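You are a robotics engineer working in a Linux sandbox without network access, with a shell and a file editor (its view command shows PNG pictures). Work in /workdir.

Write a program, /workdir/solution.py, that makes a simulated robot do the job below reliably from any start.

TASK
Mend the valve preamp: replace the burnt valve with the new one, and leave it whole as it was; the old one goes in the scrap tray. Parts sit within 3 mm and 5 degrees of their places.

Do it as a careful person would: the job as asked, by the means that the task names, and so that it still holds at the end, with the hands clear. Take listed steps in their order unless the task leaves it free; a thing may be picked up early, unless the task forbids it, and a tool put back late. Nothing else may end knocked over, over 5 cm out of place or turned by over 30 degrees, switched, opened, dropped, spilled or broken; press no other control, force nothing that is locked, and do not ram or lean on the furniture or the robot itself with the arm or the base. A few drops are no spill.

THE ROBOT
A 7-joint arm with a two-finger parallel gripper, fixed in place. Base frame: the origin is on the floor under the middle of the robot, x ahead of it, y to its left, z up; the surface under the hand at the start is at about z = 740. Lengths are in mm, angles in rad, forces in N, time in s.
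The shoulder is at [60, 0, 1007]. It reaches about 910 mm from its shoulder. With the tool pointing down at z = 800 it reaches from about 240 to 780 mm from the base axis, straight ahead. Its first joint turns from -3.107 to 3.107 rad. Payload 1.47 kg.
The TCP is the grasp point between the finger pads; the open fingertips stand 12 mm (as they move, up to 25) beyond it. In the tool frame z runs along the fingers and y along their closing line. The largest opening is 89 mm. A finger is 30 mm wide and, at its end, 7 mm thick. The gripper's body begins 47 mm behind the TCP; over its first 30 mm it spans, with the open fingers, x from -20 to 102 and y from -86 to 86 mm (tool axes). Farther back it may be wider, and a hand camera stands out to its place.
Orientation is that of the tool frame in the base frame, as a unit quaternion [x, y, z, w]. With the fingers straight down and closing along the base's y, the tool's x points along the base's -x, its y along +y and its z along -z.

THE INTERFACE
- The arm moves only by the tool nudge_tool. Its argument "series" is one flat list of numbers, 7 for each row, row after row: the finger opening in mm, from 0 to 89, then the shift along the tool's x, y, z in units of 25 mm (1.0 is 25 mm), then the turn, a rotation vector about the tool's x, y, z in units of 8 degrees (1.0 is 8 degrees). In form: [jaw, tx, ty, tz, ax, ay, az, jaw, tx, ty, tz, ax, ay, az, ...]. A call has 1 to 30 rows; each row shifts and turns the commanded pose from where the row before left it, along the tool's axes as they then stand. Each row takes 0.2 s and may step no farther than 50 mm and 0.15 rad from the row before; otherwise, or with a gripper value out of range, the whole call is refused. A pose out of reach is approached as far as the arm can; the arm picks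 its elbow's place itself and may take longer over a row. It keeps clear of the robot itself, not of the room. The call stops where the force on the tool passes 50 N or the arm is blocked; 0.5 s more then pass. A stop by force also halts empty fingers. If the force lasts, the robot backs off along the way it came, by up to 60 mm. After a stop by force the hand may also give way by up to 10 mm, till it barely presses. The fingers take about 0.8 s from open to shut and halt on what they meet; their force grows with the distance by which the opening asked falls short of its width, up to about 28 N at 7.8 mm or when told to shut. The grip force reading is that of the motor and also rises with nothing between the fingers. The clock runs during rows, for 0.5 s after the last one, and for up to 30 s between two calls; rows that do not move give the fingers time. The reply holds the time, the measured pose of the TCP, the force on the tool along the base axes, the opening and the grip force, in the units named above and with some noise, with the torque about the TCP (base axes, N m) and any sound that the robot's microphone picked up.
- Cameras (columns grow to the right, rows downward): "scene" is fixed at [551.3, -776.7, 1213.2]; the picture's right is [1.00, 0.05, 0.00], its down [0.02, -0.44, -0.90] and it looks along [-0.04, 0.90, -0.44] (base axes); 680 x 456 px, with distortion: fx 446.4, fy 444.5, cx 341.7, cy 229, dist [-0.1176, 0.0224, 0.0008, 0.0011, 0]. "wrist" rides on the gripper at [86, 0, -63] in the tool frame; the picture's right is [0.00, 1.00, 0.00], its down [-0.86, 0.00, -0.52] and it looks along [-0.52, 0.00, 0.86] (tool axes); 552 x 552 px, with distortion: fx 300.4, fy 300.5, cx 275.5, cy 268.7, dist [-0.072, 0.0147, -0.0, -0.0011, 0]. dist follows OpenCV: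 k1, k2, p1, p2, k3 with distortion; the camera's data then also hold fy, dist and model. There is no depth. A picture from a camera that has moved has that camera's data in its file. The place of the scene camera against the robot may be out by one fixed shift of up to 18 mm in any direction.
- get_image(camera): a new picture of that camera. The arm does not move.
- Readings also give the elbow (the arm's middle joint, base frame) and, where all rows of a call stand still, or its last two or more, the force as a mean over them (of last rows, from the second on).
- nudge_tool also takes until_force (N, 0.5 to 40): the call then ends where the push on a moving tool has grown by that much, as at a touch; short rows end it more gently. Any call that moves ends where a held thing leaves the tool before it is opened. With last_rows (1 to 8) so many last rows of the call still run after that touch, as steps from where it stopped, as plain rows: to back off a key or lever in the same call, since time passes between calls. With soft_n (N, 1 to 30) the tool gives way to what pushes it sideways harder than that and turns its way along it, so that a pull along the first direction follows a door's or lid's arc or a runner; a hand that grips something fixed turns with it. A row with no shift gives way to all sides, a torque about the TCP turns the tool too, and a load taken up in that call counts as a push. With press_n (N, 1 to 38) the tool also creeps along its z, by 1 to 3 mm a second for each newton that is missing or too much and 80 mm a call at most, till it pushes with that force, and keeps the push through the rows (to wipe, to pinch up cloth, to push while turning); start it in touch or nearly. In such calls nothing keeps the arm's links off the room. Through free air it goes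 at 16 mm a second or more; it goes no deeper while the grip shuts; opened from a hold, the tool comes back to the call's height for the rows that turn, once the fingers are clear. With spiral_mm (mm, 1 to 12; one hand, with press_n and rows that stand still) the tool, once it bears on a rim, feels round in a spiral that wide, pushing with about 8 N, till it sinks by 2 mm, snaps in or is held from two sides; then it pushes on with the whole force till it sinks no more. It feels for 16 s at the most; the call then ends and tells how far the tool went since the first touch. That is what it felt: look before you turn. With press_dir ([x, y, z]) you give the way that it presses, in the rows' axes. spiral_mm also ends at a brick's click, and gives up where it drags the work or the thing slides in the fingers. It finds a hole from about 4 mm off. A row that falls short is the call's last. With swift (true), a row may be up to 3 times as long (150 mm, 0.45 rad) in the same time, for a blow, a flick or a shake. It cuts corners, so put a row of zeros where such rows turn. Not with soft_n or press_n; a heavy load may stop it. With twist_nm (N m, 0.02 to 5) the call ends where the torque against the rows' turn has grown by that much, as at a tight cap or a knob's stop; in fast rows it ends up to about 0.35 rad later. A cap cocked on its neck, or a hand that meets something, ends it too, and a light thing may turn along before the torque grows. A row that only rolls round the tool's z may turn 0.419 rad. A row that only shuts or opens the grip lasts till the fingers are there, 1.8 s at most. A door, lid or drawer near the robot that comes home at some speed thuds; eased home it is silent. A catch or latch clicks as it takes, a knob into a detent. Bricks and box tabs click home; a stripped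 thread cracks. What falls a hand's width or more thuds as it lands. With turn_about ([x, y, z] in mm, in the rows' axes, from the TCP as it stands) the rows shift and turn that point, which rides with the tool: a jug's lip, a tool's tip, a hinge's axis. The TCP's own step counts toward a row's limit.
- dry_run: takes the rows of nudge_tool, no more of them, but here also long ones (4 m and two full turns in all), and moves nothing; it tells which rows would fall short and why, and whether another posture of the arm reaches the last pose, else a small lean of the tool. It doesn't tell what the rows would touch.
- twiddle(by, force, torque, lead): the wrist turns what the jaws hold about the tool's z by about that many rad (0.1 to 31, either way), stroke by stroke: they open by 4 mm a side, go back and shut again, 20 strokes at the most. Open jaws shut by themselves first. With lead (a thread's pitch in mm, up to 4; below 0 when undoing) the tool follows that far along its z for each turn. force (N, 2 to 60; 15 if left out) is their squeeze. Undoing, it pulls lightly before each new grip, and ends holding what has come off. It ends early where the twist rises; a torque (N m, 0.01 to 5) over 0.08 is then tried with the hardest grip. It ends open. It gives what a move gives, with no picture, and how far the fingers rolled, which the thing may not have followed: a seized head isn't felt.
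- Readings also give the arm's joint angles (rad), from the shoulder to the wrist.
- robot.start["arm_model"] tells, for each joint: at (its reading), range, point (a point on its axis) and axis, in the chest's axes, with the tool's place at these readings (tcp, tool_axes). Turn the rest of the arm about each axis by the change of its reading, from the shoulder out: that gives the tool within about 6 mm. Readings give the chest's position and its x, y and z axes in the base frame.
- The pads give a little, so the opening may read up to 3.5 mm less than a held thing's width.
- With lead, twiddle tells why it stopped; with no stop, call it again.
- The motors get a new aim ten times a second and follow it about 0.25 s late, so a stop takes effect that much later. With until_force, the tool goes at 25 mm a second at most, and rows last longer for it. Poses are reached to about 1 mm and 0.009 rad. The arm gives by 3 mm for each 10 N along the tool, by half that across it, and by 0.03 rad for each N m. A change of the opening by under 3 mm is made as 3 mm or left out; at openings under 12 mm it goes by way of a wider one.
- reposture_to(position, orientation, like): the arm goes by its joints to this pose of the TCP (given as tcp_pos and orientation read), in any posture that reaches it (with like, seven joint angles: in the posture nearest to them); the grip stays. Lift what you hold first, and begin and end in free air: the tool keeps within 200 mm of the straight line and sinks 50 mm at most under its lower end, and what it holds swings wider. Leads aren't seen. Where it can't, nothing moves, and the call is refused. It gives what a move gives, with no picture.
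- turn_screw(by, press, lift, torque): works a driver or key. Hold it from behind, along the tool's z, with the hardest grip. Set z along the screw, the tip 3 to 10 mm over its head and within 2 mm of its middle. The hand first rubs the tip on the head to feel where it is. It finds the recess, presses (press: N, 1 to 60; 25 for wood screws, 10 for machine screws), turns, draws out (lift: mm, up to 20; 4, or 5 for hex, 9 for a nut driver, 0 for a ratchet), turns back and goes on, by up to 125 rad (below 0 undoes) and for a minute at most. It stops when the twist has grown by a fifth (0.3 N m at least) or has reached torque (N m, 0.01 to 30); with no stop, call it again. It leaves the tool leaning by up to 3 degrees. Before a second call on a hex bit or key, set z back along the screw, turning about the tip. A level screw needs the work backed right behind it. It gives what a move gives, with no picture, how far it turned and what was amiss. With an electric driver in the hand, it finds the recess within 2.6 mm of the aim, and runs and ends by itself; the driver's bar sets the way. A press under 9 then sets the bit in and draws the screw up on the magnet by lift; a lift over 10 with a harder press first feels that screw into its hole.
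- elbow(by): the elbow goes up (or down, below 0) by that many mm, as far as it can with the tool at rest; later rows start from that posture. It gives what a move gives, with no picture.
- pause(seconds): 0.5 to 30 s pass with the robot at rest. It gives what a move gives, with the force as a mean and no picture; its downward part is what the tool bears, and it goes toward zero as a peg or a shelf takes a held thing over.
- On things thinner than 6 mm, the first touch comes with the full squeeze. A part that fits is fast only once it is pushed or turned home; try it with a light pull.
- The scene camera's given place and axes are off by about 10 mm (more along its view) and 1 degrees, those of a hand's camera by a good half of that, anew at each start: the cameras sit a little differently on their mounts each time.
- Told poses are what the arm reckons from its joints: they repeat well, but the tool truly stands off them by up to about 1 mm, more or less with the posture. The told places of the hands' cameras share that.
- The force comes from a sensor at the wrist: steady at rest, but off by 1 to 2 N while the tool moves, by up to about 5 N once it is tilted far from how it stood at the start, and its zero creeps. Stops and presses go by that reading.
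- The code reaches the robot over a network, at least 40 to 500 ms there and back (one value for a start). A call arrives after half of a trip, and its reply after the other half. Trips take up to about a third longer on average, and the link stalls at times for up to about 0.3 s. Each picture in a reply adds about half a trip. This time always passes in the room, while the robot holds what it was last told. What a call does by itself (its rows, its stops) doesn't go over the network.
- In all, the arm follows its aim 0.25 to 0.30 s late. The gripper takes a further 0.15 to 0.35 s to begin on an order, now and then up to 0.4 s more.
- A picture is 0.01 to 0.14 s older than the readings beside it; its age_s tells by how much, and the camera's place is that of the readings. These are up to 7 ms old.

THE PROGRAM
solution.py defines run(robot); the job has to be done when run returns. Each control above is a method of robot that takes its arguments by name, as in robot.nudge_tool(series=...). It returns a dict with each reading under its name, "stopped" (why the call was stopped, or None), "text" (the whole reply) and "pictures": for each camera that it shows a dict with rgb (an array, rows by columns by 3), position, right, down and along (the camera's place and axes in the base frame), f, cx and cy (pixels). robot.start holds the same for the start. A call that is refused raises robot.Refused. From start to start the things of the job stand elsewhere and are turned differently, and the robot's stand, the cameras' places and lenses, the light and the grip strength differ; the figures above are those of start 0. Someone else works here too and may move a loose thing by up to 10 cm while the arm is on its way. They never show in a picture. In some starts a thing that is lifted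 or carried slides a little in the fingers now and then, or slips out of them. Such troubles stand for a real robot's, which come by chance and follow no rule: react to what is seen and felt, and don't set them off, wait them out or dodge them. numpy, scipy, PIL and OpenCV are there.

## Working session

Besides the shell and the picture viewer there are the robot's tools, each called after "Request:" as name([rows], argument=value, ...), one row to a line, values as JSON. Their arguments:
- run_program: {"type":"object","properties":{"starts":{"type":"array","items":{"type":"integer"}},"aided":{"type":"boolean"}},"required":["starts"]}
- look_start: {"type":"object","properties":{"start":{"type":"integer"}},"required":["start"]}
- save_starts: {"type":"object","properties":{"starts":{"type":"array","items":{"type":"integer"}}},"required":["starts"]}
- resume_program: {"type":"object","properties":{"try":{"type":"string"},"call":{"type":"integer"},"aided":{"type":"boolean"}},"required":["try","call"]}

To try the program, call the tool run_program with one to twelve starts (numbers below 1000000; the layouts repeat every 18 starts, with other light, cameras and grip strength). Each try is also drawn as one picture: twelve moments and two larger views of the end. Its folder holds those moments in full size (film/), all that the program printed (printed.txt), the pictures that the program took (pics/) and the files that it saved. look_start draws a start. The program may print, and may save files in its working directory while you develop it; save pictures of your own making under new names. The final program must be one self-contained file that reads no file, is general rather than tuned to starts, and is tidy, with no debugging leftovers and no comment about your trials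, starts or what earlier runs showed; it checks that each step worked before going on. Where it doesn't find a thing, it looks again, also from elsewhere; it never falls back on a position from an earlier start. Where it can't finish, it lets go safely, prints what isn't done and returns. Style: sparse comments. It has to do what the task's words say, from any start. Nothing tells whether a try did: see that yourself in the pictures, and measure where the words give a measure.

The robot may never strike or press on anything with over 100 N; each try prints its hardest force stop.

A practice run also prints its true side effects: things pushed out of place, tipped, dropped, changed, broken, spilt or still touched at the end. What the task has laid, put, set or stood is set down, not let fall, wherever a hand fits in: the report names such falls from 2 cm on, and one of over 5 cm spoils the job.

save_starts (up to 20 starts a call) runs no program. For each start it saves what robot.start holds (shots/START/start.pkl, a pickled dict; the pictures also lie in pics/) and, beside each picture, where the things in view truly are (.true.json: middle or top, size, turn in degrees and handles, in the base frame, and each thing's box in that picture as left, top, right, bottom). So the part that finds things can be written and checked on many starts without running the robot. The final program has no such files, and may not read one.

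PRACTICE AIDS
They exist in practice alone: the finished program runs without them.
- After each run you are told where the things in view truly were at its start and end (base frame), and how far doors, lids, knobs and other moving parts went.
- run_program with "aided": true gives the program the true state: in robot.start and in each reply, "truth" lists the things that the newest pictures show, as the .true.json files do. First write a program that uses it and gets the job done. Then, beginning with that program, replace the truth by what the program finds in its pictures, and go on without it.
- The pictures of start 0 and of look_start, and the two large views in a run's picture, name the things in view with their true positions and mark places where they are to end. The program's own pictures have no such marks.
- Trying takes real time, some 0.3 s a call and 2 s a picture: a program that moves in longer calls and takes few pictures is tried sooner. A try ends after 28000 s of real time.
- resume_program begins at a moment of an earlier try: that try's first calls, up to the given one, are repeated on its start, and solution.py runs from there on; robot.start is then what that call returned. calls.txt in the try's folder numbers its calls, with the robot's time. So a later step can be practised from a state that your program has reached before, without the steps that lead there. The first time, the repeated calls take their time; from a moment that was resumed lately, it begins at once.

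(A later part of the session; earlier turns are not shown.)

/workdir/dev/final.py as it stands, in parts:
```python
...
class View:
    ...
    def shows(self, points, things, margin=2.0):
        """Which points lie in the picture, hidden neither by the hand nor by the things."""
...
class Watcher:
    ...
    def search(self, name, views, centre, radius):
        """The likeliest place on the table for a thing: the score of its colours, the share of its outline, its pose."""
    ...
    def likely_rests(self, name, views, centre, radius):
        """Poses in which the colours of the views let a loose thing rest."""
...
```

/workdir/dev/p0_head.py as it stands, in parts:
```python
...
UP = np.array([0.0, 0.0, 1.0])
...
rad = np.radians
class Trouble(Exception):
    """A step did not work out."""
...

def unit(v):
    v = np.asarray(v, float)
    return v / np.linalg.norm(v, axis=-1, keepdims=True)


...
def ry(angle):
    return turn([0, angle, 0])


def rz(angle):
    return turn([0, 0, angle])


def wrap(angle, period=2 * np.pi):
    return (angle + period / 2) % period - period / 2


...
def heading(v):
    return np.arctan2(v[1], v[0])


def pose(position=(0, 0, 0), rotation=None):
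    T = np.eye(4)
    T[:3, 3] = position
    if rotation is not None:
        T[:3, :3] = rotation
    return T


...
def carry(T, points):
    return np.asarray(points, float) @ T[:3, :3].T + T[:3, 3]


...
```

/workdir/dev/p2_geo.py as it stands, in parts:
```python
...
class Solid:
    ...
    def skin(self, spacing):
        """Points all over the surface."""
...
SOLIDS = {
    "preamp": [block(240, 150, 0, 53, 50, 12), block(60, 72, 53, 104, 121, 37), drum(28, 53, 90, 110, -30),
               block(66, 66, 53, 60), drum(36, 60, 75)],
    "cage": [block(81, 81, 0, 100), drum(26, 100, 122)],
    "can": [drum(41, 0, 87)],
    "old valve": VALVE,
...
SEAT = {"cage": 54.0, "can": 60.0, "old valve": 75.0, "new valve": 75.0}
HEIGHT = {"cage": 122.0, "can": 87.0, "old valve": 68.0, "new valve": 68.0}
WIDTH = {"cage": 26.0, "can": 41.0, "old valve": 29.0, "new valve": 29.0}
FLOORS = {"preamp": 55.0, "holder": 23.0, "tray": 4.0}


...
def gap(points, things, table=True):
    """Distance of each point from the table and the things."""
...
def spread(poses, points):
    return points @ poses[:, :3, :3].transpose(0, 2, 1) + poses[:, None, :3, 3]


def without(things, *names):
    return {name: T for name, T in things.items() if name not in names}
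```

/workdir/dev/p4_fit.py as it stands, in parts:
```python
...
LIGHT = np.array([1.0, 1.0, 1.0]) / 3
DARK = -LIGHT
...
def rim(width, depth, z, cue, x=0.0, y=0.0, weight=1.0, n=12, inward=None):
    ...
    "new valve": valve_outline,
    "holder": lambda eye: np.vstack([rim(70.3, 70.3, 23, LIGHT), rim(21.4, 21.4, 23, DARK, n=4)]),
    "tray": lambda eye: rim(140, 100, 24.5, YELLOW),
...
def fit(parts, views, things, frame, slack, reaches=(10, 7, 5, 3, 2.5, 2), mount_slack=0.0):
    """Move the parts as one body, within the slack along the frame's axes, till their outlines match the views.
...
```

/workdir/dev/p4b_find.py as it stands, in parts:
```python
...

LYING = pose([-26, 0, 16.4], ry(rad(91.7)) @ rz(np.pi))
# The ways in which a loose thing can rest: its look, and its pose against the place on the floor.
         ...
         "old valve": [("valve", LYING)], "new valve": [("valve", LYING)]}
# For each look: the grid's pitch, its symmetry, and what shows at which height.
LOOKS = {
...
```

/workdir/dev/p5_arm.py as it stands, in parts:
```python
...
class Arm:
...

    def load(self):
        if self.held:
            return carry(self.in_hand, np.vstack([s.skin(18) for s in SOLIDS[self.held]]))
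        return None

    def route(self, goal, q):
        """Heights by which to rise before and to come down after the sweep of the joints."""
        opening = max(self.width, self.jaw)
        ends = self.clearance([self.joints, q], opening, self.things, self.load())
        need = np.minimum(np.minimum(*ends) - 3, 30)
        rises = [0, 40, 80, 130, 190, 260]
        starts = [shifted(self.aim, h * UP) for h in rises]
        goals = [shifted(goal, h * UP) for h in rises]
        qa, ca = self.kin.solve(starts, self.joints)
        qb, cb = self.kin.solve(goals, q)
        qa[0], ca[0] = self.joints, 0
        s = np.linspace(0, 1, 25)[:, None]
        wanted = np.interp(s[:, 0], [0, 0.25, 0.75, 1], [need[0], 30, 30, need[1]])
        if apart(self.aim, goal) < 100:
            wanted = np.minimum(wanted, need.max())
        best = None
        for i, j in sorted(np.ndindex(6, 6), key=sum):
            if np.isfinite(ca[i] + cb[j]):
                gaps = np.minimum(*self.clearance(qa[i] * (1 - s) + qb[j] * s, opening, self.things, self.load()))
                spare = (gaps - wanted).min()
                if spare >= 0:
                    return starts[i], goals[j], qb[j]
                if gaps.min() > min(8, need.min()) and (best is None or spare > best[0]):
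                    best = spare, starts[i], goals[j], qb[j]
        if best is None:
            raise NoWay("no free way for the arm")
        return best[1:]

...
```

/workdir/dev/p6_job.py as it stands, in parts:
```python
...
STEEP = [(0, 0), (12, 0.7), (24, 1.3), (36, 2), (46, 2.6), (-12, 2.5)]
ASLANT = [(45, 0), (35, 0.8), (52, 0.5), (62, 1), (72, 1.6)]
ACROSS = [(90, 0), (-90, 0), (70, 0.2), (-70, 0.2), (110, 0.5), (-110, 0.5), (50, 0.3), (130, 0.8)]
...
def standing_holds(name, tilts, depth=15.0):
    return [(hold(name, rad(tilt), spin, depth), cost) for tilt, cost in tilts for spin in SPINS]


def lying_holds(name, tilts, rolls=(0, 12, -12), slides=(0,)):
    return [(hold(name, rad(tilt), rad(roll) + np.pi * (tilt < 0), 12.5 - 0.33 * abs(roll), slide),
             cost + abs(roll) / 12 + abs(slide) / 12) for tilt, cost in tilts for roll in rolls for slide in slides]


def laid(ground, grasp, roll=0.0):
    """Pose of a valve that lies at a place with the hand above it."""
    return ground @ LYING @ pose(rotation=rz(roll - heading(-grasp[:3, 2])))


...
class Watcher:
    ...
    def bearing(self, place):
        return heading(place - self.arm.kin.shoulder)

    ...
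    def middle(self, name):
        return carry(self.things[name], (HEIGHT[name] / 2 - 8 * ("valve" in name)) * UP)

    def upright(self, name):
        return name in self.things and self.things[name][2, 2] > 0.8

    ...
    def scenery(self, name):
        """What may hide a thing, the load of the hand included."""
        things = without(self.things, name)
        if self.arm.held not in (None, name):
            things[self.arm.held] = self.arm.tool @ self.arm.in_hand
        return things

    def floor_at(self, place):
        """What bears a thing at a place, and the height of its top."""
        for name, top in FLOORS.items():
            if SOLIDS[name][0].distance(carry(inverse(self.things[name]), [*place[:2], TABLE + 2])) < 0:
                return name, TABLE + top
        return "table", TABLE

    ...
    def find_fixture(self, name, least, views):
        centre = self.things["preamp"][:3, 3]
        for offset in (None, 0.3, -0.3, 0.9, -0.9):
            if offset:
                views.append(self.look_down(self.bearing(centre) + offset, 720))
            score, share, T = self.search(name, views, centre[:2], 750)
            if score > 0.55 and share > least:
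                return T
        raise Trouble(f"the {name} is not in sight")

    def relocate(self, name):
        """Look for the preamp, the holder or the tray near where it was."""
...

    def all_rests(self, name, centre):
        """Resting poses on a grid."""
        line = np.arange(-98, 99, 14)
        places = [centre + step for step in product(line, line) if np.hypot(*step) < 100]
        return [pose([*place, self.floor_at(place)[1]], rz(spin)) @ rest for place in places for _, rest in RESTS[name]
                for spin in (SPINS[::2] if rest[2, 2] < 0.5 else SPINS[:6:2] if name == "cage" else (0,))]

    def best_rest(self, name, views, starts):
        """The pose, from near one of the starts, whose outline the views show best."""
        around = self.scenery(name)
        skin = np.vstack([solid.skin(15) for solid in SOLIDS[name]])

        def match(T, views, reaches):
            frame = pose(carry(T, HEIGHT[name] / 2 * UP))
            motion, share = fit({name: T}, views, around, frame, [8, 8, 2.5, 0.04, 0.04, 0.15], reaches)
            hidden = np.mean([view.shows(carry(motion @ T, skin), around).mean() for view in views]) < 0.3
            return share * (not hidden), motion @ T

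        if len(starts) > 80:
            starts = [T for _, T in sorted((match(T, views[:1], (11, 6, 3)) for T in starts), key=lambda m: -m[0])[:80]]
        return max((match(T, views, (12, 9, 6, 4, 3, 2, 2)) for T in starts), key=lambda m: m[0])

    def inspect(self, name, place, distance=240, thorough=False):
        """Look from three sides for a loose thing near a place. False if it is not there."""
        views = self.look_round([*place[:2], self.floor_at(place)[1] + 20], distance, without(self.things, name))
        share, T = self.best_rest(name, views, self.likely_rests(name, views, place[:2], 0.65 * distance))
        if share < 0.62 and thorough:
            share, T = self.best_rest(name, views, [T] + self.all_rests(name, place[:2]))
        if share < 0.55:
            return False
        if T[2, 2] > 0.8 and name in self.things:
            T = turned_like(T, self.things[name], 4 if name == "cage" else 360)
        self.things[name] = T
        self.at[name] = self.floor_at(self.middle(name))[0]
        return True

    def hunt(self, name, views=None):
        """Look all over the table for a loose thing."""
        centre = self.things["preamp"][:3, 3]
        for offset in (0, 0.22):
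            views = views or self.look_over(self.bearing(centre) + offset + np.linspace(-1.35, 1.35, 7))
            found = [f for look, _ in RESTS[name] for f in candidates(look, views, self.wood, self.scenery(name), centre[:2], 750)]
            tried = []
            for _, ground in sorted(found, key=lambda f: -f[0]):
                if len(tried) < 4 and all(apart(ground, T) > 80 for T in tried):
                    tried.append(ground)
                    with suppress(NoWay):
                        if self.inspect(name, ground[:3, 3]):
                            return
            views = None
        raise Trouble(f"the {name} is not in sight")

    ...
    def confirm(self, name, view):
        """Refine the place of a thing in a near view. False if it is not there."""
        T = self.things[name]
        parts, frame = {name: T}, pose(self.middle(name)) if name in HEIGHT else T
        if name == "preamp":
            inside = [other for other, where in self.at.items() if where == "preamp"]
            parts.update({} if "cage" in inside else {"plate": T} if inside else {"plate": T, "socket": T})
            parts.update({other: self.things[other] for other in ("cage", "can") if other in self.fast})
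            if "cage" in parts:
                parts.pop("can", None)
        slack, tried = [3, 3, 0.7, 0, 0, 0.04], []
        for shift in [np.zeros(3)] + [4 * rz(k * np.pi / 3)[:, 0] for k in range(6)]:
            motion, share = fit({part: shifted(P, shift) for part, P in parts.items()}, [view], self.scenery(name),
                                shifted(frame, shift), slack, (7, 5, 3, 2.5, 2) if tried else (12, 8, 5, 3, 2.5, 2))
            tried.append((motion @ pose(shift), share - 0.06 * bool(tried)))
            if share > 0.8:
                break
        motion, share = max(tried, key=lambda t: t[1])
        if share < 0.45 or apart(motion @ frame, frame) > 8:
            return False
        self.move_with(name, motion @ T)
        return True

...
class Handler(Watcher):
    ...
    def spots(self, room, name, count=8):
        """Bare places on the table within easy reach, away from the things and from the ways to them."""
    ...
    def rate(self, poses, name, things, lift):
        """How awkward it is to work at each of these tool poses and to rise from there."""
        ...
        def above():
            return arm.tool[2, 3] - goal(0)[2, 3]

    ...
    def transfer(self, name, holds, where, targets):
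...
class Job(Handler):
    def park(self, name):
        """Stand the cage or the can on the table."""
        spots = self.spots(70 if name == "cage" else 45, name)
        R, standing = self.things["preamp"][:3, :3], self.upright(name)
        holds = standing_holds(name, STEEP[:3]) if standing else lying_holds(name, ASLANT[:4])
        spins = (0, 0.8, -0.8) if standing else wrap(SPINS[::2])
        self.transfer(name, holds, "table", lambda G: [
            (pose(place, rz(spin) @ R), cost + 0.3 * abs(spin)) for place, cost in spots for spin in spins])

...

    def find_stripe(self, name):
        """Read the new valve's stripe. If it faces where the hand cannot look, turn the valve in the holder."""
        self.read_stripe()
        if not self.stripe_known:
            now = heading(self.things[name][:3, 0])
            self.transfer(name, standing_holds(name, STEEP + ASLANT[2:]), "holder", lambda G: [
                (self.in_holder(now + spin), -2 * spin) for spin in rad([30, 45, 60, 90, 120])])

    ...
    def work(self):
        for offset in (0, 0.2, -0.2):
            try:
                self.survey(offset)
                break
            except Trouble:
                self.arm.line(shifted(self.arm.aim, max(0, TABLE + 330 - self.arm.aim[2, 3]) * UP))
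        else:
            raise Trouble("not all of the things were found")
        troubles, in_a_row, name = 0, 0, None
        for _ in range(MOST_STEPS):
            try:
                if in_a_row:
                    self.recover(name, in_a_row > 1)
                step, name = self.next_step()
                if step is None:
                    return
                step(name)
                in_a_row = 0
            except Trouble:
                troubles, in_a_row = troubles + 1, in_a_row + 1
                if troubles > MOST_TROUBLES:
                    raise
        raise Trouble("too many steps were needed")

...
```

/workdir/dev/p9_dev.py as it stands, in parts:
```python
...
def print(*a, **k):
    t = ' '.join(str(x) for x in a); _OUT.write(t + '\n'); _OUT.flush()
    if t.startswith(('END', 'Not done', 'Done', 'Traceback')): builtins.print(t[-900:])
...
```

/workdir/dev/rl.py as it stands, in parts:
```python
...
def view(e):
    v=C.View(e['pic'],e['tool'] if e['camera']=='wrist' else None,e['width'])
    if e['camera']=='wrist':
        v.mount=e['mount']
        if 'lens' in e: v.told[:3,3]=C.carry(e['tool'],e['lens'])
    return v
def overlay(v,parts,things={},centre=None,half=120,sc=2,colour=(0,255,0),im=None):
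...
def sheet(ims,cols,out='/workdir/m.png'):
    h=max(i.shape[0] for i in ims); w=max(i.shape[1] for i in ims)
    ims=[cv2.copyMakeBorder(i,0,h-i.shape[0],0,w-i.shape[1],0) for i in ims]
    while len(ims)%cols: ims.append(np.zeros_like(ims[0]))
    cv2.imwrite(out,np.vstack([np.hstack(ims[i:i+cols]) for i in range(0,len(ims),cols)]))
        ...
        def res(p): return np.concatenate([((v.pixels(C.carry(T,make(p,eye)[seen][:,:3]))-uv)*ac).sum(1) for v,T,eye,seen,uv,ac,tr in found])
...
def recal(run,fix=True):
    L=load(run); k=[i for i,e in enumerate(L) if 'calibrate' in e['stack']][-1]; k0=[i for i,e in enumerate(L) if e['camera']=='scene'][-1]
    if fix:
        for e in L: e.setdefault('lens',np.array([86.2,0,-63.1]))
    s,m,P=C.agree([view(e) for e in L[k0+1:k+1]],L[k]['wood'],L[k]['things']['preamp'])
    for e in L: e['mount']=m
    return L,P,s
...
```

View /workdir/m.png

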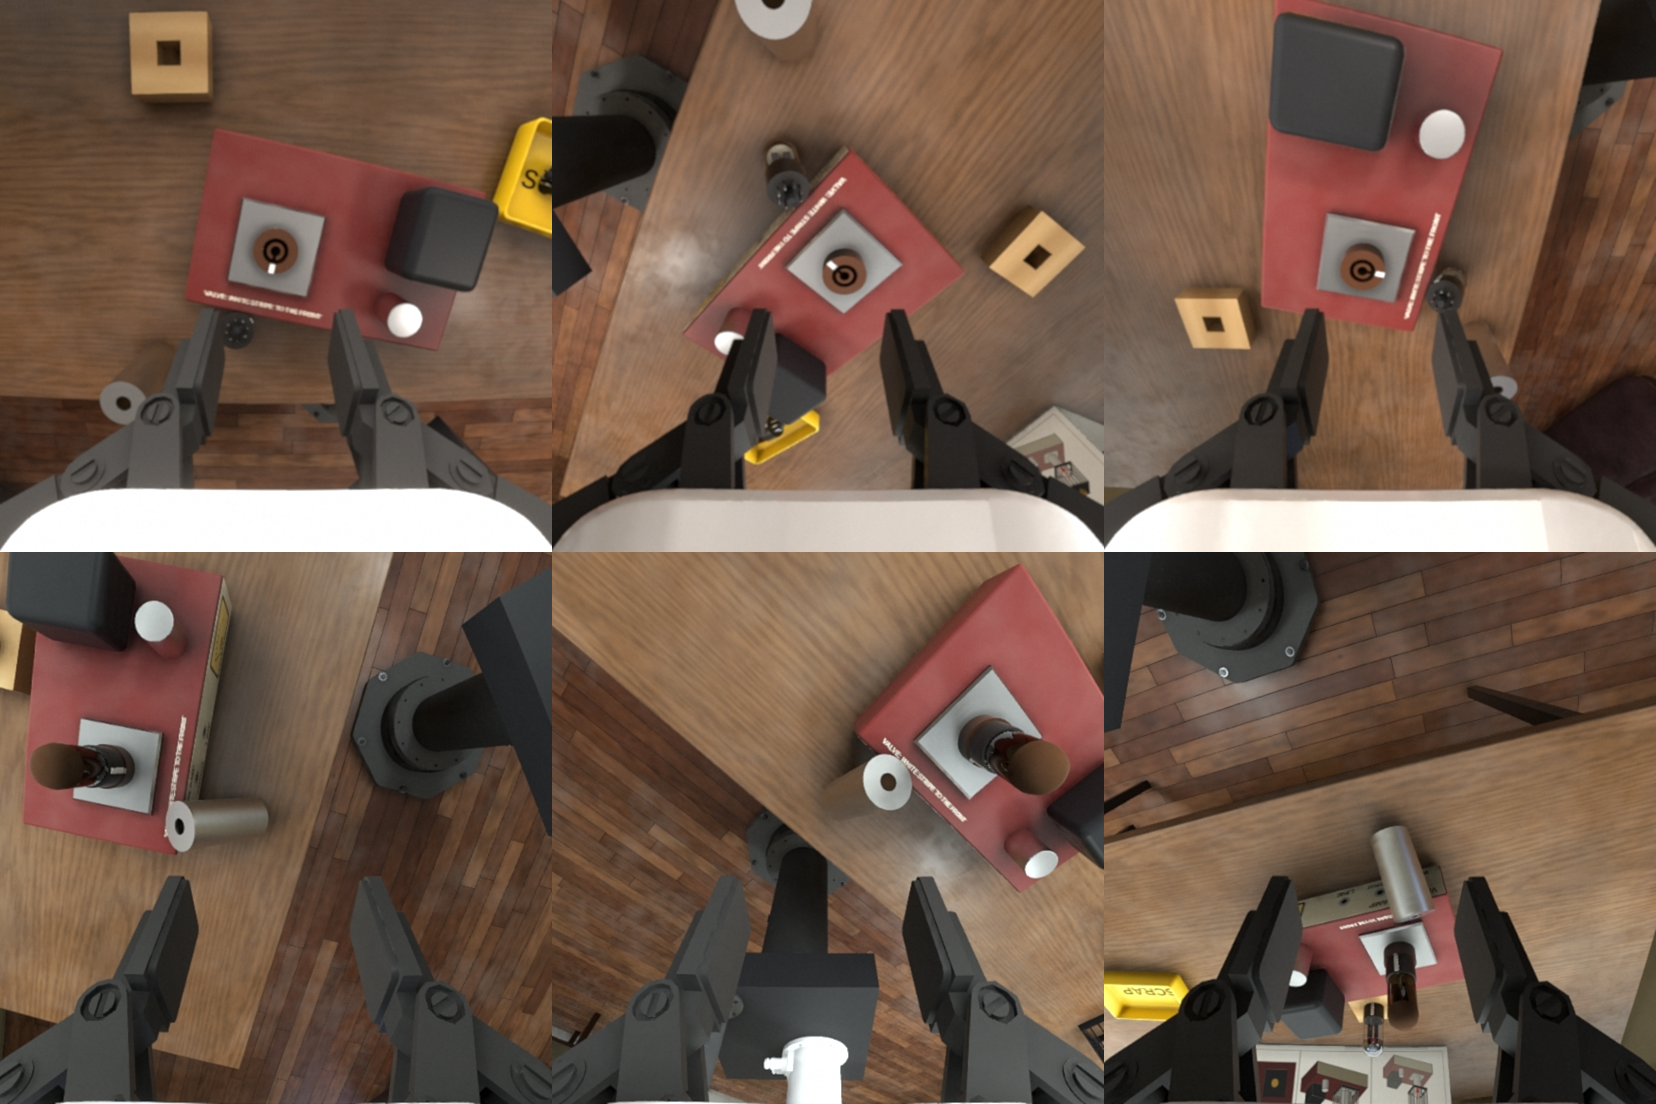

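```bash
cd /workdir; python3 - <<'P'
s=open('dev/p6_job.py').read()
def sub(a,b,new):
    global s
    i=s.index(a); j=s.index(b,i); s=s[:i]+new+s[j:]
def rep(a,b):
    global s
    assert a in s, a
    s=s.replace(a,b)
sub("    def all_rests(self","    def best_rest(self",'''    def all_rests(self, name, centre):
        """Poses on a grid in which a thing stands, lies, or leans on another."""
        line = np.arange(-98, 99, 14)
        places = [centre + step for step in product(line, line) if np.hypot(*step) < 100]
        grounds = np.array([[pose([*place, self.floor_at(place)[1]], rz(spin)) for spin in SPINS[::2]] for place in places])
        rests = []
        for tilt in (0, 25, 45, 65, 90, 115, 135, 155):
            R = ry(rad(tilt)) @ rz(np.pi)
            rest = pose([-HEIGHT[name] / 2 * R[0, 2], 0, -(SKIN[name] @ R[2]).min()], R)
            poses = grounds[:, :None if tilt else 3].reshape(-1, 4, 4) @ rest
            gaps = gap(spread(poses, SKIN[name]), self.scenery(name), table=False).min(1)
            rests += list(poses[(gaps > -9) & (gaps < (7 if tilt % 90 else np.inf))])
        return rests

''')
sub("    def best_rest(self","    def inspect(self",'''    def best_rest(self, name, views, starts, play=1.0):
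        """The pose, from near one of the starts, whose outline the views show best."""
        things = self.scenery(name)

        def match(T, views, reaches):
            frame = pose(carry(T, HEIGHT[name] / 2 * UP))
            motion, share = fit({name: T}, views, things, frame, [8, 8, 2.5 * play, 0.04 * play, 0.04 * play, 0.15], reaches)
            hidden = np.mean([view.shows(carry(motion @ T, SKIN[name]), things).mean() for view in views]) < 0.3
            return share * (not hidden), motion @ T

        if len(starts) > 80:
            starts = [T for _, T in sorted((match(T, views, (11, 5)) for T in starts), key=lambda m: -m[0])[:80]]
        return max((match(T, views, (12, 9, 6, 4, 3, 2, 2)) for T in starts), key=lambda m: m[0])

''')
rep("[T] + self.all_rests(name, place[:2]))","[T] + self.all_rests(name, place[:2]), 3)")
rep("slack, (7, 5, 3, 2.5, 2) if tried else (12, 8, 5, 3, 2.5, 2))","[3, 3, 2.5 if tried else 0.7, 0, 0, 0.04],\n                                (7, 5, 3, 2.5, 2) if tried else (12, 8, 5, 3, 2.5, 2))")
rep("        slack, tried = [3, 3, 0.7, 0, 0, 0.04], []\n","        tried = []\n")
rep('''def laid(ground, grasp, roll=0.0):
    """Pose of a valve that lies at a place with the hand above it."""
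    return ground @ LYING @ pose''','''def laid(name, ground, grasp, roll=0.0):
    """Pose of a thing that lies at a place with the hand above it."""
    return ground @ LYING[name] @ pose''')
sub("    def park(self","    def find_stripe(self",'''    def stand(self, name, where, stands):
        """Stand a thing in one of these poses. If it lies so that the hand cannot, lay it more handily first."""
        holds = standing_holds(name, STEEP) if self.upright(name) else lying_holds(name, ASLANT)
        try:
            self.transfer(name, holds, where, lambda G: stands)
        except NoWay:
            if self.upright(name):
                raise
            holds = lying_holds(name, ASLANT, (0,))
            costs = self.rate([T @ G for G, _ in holds for T, _ in stands], name, without(self.things, name), 45)
            self.lay_handy(name, [(G, cost + extra) for (G, extra), cost in zip(holds, costs.reshape(len(holds), -1).min(1))])

    def lay_handy(self, name, later):
        """Lay a thing on the table where the hand can take it by one of the later holds."""
        grounds = [(pose(place, rz(spin)), cost) for place, cost in self.spots(HEIGHT[name] * 0.8, name) for spin in SPINS[::3]]
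        costs = self.rate([ground @ LYING[name] @ G for ground, _ in grounds for G, _ in later], name,
                          without(self.things, name), 45)
        costs = (costs.reshape(len(grounds), -1) + [cost for _, cost in later]).min(1) + [cost for _, cost in grounds]
        best = [k for k in np.argsort(costs)[:16] if np.isfinite(costs[k])]
        rolls = (0,) if name == "cage" else (0, 10, -10, 20, -20)
        self.transfer(name, lying_holds(name, ACROSS, rolls, (0, -20)), "table", lambda G: [
            (laid(name, grounds[k][0], G, roll), costs[k] + abs(roll)) for k in best for roll in (0, heading(-G[:3, 2]))])

    def park(self, name):
        """Stand the cage or the can on the table."""
        spins = (0, 0.8, -0.8) if self.upright(name) else wrap(SPINS[::2])
        self.stand(name, "table", [(pose(place, rz(spin) @ self.things["preamp"][:3, :3]), cost + 0.3 * abs(spin))
                                   for place, cost in self.spots(70 if name == "cage" else 45, name) for spin in spins])

    def in_holder(self, spin):
        return pose(self.things["holder"][:3, 3] + FLOORS["holder"] * UP, rz(spin))

    def stand_up(self, name):
        """Stand the new valve in the holder, where the hand can take it from above."""
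        outward = self.bearing(self.things["holder"][:3, 3])
        self.stand(name, "holder", [(self.in_holder(spin), 0.8 * np.sin(spin - outward)) for spin in SPINS])

    def scrap(self, name):
        holds = standing_holds(name, ASLANT, 11) if self.upright(name) else lying_holds(name, ASLANT + ACROSS)
        self.transfer(name, holds, "tray", lambda G: [
            (laid(name, self.things["tray"] @ pose(FLOORS["tray"] * UP, rz(spin)), G, roll), abs(np.sin(spin)) + 6 * abs(roll))
            for spin in SPINS for roll in (0, 0.17, -0.17)])

''')
rep('''        raise Trouble(f"the {name} is not in sight")

    def locate''','''        raise Lost(f"the {name} is not in sight")

    def locate''')
rep('''            except Trouble:
                troubles, in_a_row = troubles + 1, in_a_row + 1
''','''            except Trouble as trouble:
                troubles, in_a_row = troubles + (8 if isinstance(trouble, Lost) else 1), in_a_row + 1
''')
open('dev/p6_job.py','w').write(s)
s=open('dev/p4b_find.py').read()
sub("LYING = pose","# For each look",'''# A thing's pose against the place on the floor where it lies, and the looks and poses in which it can rest.
LYING = {"cage": pose([-50, 0, 40.5], ry(np.pi / 2) @ rz(np.pi)), "can": pose([-43.5, 0, 20.5], ry(np.pi / 2) @ rz(np.pi))}
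LYING["old valve"] = LYING["new valve"] = pose([-26, 0, 16.4], ry(rad(91.7)) @ rz(np.pi))
RESTS = {name: [("valve", T)] if "valve" in name else [(name, pose()), ("lying " + name, T)] for name, T in LYING.items()}
''')
open('dev/p4b_find.py','w').write(s)
s=open('dev/p2_geo.py').read()
rep('"holder": 23.0, "tray": 4.0}\n','"holder": 22.5, "tray": 4.0}\nSKIN = {name: np.vstack([solid.skin(15) for solid in SOLIDS[name]]) for name in SEAT}\n')
open('dev/p2_geo.py','w').write(s)
s=open('dev/p4_fit.py').read()
rep("rim(70.3, 70.3, 23, LIGHT), rim(21.4, 21.4, 23, DARK","rim(70.3, 70.3, 22.5, LIGHT), rim(21.4, 21.4, 22.5, DARK")
open('dev/p4_fit.py','w').write(s)
s=open('dev/p5_arm.py').read()
sub("    def load(self):","    def route(",'''    def load(self):
        return carry(self.in_hand, SKIN[self.held]) if self.held else None

''')
open('dev/p5_arm.py','w').write(s)
s=open('dev/p0_head.py').read()
rep('''def unit(v):''','''class Lost(Trouble):
    """A thing is nowhere to be seen."""


def unit(v):''')
open('dev/p0_head.py','w').write(s)
P
dev/build.sh; cd dev; cat > t36.py <<'P'
from rl import *
import time, multiprocessing as mp
ST=pickle.load(open('/workdir/shots/0/start.pkl','rb'))
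class R: start=ST
def one(a):
    run,n=a; L=load(run); idx=[i for i,e in enumerate(L) if 'recover' in e['stack'] and 'inspect' in e['stack']][:3]; e=L[idx[0]]
    job=C.Job(R); job.things.update(e['things']); job.wood=e['wood']; job.at=e['at']; t=time.time()
    st=job.all_rests(n,job.middle(n)[:2]); s,T=job.best_rest(n,[view(L[i]) for i in idx],st,3)
    return run,len(st),s,C.carry(T,{'can':43.5}.get(n,26)*C.UP),np.degrees(np.arccos(T[2,2])),T[:3,0],time.time()-t
with mp.Pool(2) as p:
    for r in p.map(one,[('022_start6006/','new valve'),('022_start7007/','can')]): print(r)
P
export OMP_NUM_THREADS=1; python3 t36.py
```

```text
('022_start6006/', 10592, np.float64(0.5905082044638789), array([ 91.32, 527.06, 778.62]), np.float64(160.76606571644973), array([-0.51, -0.8 ,  0.3 ]), 347.42130422592163)
('022_start7007/', 3649, np.float64(0.8193130740249136), array([106.64, 561.98, 786.29]), np.float64(39.062997231070185), array([-0.4 , -0.67,  0.63]), 111.29484558105469)
```

```bash
cd /workdir; python3 - <<'P'
import re,glob,numpy as np
T=[];F=[]
for f in sorted(glob.glob('runs/02[0-2]_*/log.txt')):
    if '6006' in f or '7007' in f: continue
    for l in open(f):
        m=re.search(r'best_rest\((\w+ ?\w*)\) starts (\d+) share ([\d.]+) .*middle \[([^\]]*)\](?: \| truth \[([^\]]*)\])?',l)
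        if m and 'valve' in m[1]:
            d=np.linalg.norm(np.array(m[4].split(),float)-np.array(m[5].split(','),float)) if m[5] else 999
            (T if d<5 else F).append((float(m[3]),f[5:18],round(d)))
print([t[0] for t in sorted(T)]); print(sorted(T)[:3]); print(sorted(F))
P
```

```text
[0.53, 0.55, 0.58, 0.59, 0.62, 0.64, 0.67, 0.68, 0.69, 0.69, 0.69, 0.69, 0.69, 0.7, 0.71, 0.71, 0.73, 0.73, 0.73, 0.73, 0.74, 0.75, 0.76, 0.76, 0.77, 0.79, 0.79, 0.8, 0.82, 0.82, 0.93]
[(0.53, '020_start29/l', 3), (0.55, '020_start29/l', 4), (0.58, '021_start36/l', 2)]
[(0.31, '022_start1001', 253), (0.32, '022_start1001', 253)]
```

```bash
cd /workdir/dev; cat > t37.py <<'P'
from rl import *
import time, multiprocessing as mp, os
ST=pickle.load(open('/workdir/shots/0/start.pkl','rb'))
class R: start=ST
def one(d):
    run=os.path.basename(d)+'/'; L,P,s=recal(run); n='new valve'
    idx=[i for i,e in enumerate(L) if 'hunt' in e['stack'] and 'inspect' in e['stack']][:3]; e=L[idx[0]]
    t=next(t for t in e['truth'] if t['name']==n)
    job=C.Job(R); job.things.update(e['things']); job.wood=e['wood']; job.at=e['at']; V=[view(L[i]) for i in idx]
    st=job.likely_rests(n,V,np.array(t['centre'][:2]),156); s,T=job.best_rest(n,V,st); err=C.carry(T,26*C.UP)-t['centre']
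    flip=[C.pose(C.carry(T,(26+k)*C.UP))@C.pose(rotation=C.rz(np.pi))@C.pose(-C.carry(T,26*C.UP))@T for k in (-10,-5,0,5,10)]
    s2,_=job.best_rest(n,V,flip)
    im=overlay(V[0],{n:T},centre=t['centre'],half=70,sc=3)
    return '%s %.2f flip %.2f %s'%(run[4:-1],s,s2,err.round(0)),s,im
with mp.Pool(2) as p: res=p.map(one,sorted(glob.glob('/workdir/runs/02[012]_*')))
res.sort(key=lambda r:r[1]); print(' | '.join(r[0] for r in res)); sheet([r[2] for r in res[:4]],4)
P
export OMP_NUM_THREADS=1; rm -f ../m.png; python3 t37.py
```

```text
start29 0.57 flip 0.58 [ 0.  1. -1.] | start4004 0.61 flip 0.53 [ 0.  0. -0.] | start1001 0.69 flip 0.51 [ 1. -0. -0.] | start5005 0.70 flip 0.49 [ 1. -1.  1.] | start36 0.71 flip 0.50 [ 0.  1. -0.] | start38 0.71 flip 0.55 [-0.  0.  0.] | start36 0.72 flip 0.48 [ 0.  1. -0.] | start6006 0.72 flip 0.47 [ 1.  0. -1.] | start19 0.73 flip 0.56 [ 0. -1. -1.] | start42 0.73 flip 0.54 [-0.  0.  1.] | start32 0.73 flip 0.55 [-1. -0.  0.] | start33 0.73 flip 0.47 [ 0. -1.  0.] | start8008 0.74 flip 0.48 [-1. -0.  0.] | start2002 0.74 flip 0.58 [ 1. -0.  1.] | start38 0.75 flip 0.56 [ 0. -0. -0.] | start33 0.76 flip 0.50 [ 0. -1.  0.] | start39 0.76 flip 0.60 [ 0. -0.  0.] | start30 0.77 flip 0.55 [ 1. -0. -1.] | start28 0.78 flip 0.69 [ 1. -0.  1.] | start34 0.80 flip 0.57 [ 0. -0. -0.] | start3003 0.81 flip 0.52 [ 0. -0.  1.] | start40 0.81 flip 0.52 [-0. -0.  1.] | start7007 0.83 flip 0.51 [ 1. -0.  0.] | start23 0.86 flip 0.49 [ 1. -1.  1.]
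```

View /workdir/m.png

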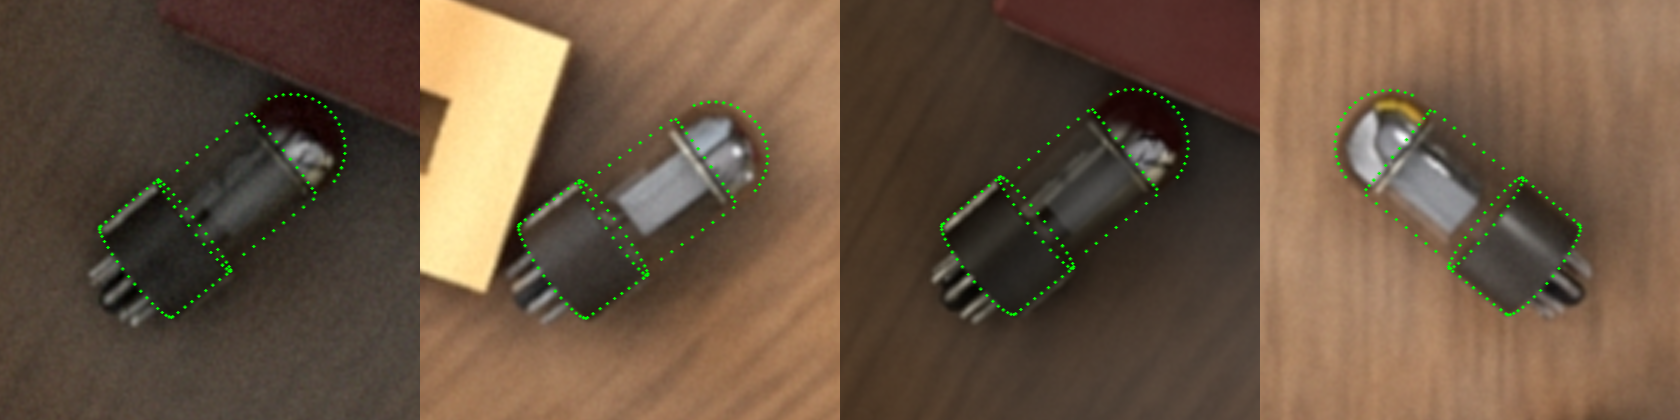

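```bash
cd /workdir; wc -l dev/p*.py; cat dev/p0_head.py dev/p2_geo.py
```

```text
   94 dev/p0_head.py
   59 dev/p1_kin.py
  117 dev/p2_geo.py
   65 dev/p3_view.py
  201 dev/p4_fit.py
  190 dev/p4b_find.py
  183 dev/p5_arm.py
  688 dev/p6_job.py
   86 dev/p9_dev.py
 1683 total
"""Replace the burnt valve of the preamp. Lengths in mm, angles in rad, base frame."""
from contextlib import suppress
from itertools import combinations, product

import cv2
import numpy as np
from scipy import ndimage, optimize
from scipy.spatial.transform import Rotation

TABLE = 740.0
UP = np.array([0.0, 0.0, 1.0])
DOWN = np.diag([-1.0, 1.0, -1.0])
rad = np.radians


class Trouble(Exception):
    """A step did not work out."""


class NoWay(Trouble):
    """The hand cannot get to where a step needs it."""


class Lost(Trouble):
    """A thing is nowhere to be seen."""


def unit(v):
    v = np.asarray(v, float)
    return v / np.linalg.norm(v, axis=-1, keepdims=True)


def turn(vector):
    return Rotation.from_rotvec(vector).as_matrix()


def turn_of(matrix):
    return Rotation.from_matrix(matrix).as_rotvec()


def rx(angle):
    return turn([angle, 0, 0])


def ry(angle):
    return turn([0, angle, 0])


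def rz(angle):
    return turn([0, 0, angle])


def wrap(angle, period=2 * np.pi):
    return (angle + period / 2) % period - period / 2


def ramp(x, low, high):
    return np.clip((x - low) / (high - low), 0, 1)


def heading(v):
    return np.arctan2(v[1], v[0])


def pose(position=(0, 0, 0), rotation=None):
    T = np.eye(4)
    T[:3, 3] = position
    if rotation is not None:
        T[:3, :3] = rotation
    return T


def inverse(T):
    return pose(-T[:3, :3].T @ T[:3, 3], T[:3, :3].T)


def carry(T, points):
    return np.asarray(points, float) @ T[:3, :3].T + T[:3, 3]


def shifted(T, by):
    return pose(T[:3, 3] + by, T[:3, :3])


def turned_like(T, other, symmetry):
    """Of the poses that look like T, the one that is turned least from the other."""
    spin, period = heading(other[:3, 0]) - heading(T[:3, 0]), 2 * np.pi / symmetry
    return T @ pose(rotation=rz(spin - wrap(spin, period)))


def apart(A, B):
    return np.linalg.norm(A[:3, 3] - B[:3, 3])


# ---------------------------------------------------------------- shapes

class Solid:
    """A box, or a cylinder along z, in the frame of the thing that it belongs to."""

    def __init__(self, low, high, is_round=False):
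        self.centre = (np.array(low, float) + high) / 2
        self.half = np.abs(np.array(high, float) - low) / 2
        self.is_round = is_round

    def distance(self, points):
        d = np.abs(points - self.centre)
        if self.is_round:
            d = np.stack([np.hypot(d[..., 0], d[..., 1]) - self.half[0], d[..., 2] - self.half[2]], -1)
        else:
            d = d - self.half
        return np.linalg.norm(np.maximum(d, 0), axis=-1) + np.minimum(d.max(-1), 0)

    def hides(self, eye, points, grow=0.0):
        """Which of the sight lines from the eye to the points run through the solid."""
        o, d, half = eye - self.centre, points - eye + 1e-9, self.half + grow
        a, b = (-half - o) / d, (half - o) / d
        enter, leave = np.minimum(a, b).max(1), np.maximum(a, b).min(1)
        if self.is_round:
            dd, od = (d[:, :2] ** 2).sum(1), d[:, :2] @ o[:2]
            root = np.sqrt(np.maximum(od ** 2 - dd * (o[:2] @ o[:2] - half[0] ** 2), 0))
            enter, leave = np.maximum(enter, (-od - root) / dd), np.minimum(leave, (-od + root) / dd)
        return np.maximum(enter, 0) < np.minimum(leave, 1)

    def skin(self, spacing):
        """Points all over the surface."""
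        lines = [np.linspace(-h, h, int(np.ceil(2 * h / spacing)) + 1) for h in self.half]
        if self.is_round:
            a = np.linspace(0, 2 * np.pi, max(8, int(6.3 * self.half[0] / spacing)), endpoint=False)
            ring = self.half[0] * np.c_[np.cos(a), np.sin(a), 0 * a]
            points = np.vstack([ring + z * UP for z in lines[2]] + [[self.half * UP, -self.half * UP]])
        else:
            points = np.stack(np.meshgrid(*lines), -1).reshape(-1, 3)
            points = points[(np.abs(points) > self.half - 1e-6).any(1)]
        return points + self.centre


def block(width, depth, z0, z1, x=0.0, y=0.0):
    return Solid([x - width / 2, y - depth / 2, z0], [x + width / 2, y + depth / 2, z1])


def drum(diameter, z0, z1, x=0.0, y=0.0):
    r = diameter / 2
    return Solid([x - r, y - r, z0], [x + r, y + r, z1], True)


# Origins: the preamp's on the table under the socket, with its front toward -y; a valve's under
# the middle of its base, with the stripe toward -y; the leaflet's at its lower edge.
PINS = 13.5
VALVE = [drum(20, -PINS, 0), drum(32, 0, 20), drum(29, 20, 68)]
SOLIDS = {
    "preamp": [block(240, 150, 0, 53, 50, 12), block(60, 72, 53, 104, 121, 37), drum(28, 53, 90, 110, -30),
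               block(66, 66, 53, 60), drum(36, 60, 75)],
    "cage": [block(81, 81, 0, 100), drum(26, 100, 122)],
    "can": [drum(41, 0, 87)],
    "old valve": VALVE,
    "new valve": VALVE,
    "holder": [block(70, 70, 0, 22)],
    "tray": [block(140, 100, 0, 4), block(140, 4, 0, 25, 0, 48), block(140, 4, 0, 25, 0, -48),
             block(4, 100, 0, 25, 68), block(4, 100, 0, 25, -68)],
    "leaflet": [block(430, 200 - 20 * k, 45 * k, 45 * k + 45, 0, 100 + 10 * k) for k in range(6)],
}
SOLIDS["fittings"] = SOLIDS["preamp"][1:3]
# What hides other things (tops that bear them are left out), and what hides a thing's own edges.
COVER = {**SOLIDS, "cage": [block(81, 81, 97, 100), drum(26, 100, 122)], "holder": [block(70, 70, 0, 19)],
         "preamp": [block(240, 150, 0, 50, 50, 12), *SOLIDS["fittings"], drum(32, 60, 71)], "tray": SOLIDS["tray"][1:]}
OWN_COVER = {**SOLIDS, "cage": [block(79, 79, 0, 100), drum(25.5, 108.7, 120)],
             "old valve": VALVE[1:2], "new valve": VALVE[1:2], "leaflet": []}
SEAT = {"cage": 54.0, "can": 60.0, "old valve": 75.0, "new valve": 75.0}
HEIGHT = {"cage": 122.0, "can": 87.0, "old valve": 68.0, "new valve": 68.0}
WIDTH = {"cage": 26.0, "can": 41.0, "old valve": 29.0, "new valve": 29.0}
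FLOORS = {"preamp": 55.0, "holder": 22.5, "tray": 4.0}
SKIN = {name: np.vstack([solid.skin(15) for solid in SOLIDS[name]]) for name in SEAT}


def finger_length(opening):
    """How far the fingertips stand beyond the TCP."""
    return np.interp(opening, [0, 20, 30, 40, 50, 60, 70, 80, 89], [24.5, 24.8, 24.3, 23.3, 21.9, 20, 17.7, 14.9, 12])


def finger_solids(opening):
    tip, y = finger_length(opening), opening / 2
    parts = [(15, 7, 15, 0), (15, 17, 42, 15), (15, 25, 62, 42), (9, 52, 105, 68)]
    return [Solid([-x, side * y, tip - far], [x, side * (y + thick), tip - near])
            for side in (-1, 1) for x, thick, far, near in parts]


PALM = [Solid([-26, -57, -100], [35, 57, -47]), Solid([-39, -57, -195], [40, 57, -100]),
        Solid([-60, -22, -140], [-30, 22, -90]), Solid([76, -18, -115], [114, 18, -60]),
        Solid([40, -8, -150], [80, 8, -100]), drum(84, -305, -195)]
PALM_POINTS = np.vstack([s.skin(26) for s in PALM])


def gap(points, things, table=True):
    """Distance of each point from the table and the things."""
    d = points[..., 2] - TABLE + (0 if table else 1000)
    for name, T in things.items():
        local = carry(inverse(T), points)
        near = np.linalg.norm(local, axis=-1) < (520 if name in ("preamp", "leaflet") else 280)
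        for solid in SOLIDS[name]:
            d[near] = np.minimum(d[near], solid.distance(local[near]))
    return d


def spread(poses, points):
    return points @ poses[:, :3, :3].transpose(0, 2, 1) + poses[:, None, :3, 3]


def without(things, *names):
    return {name: T for name, T in things.items() if name not in names}
```

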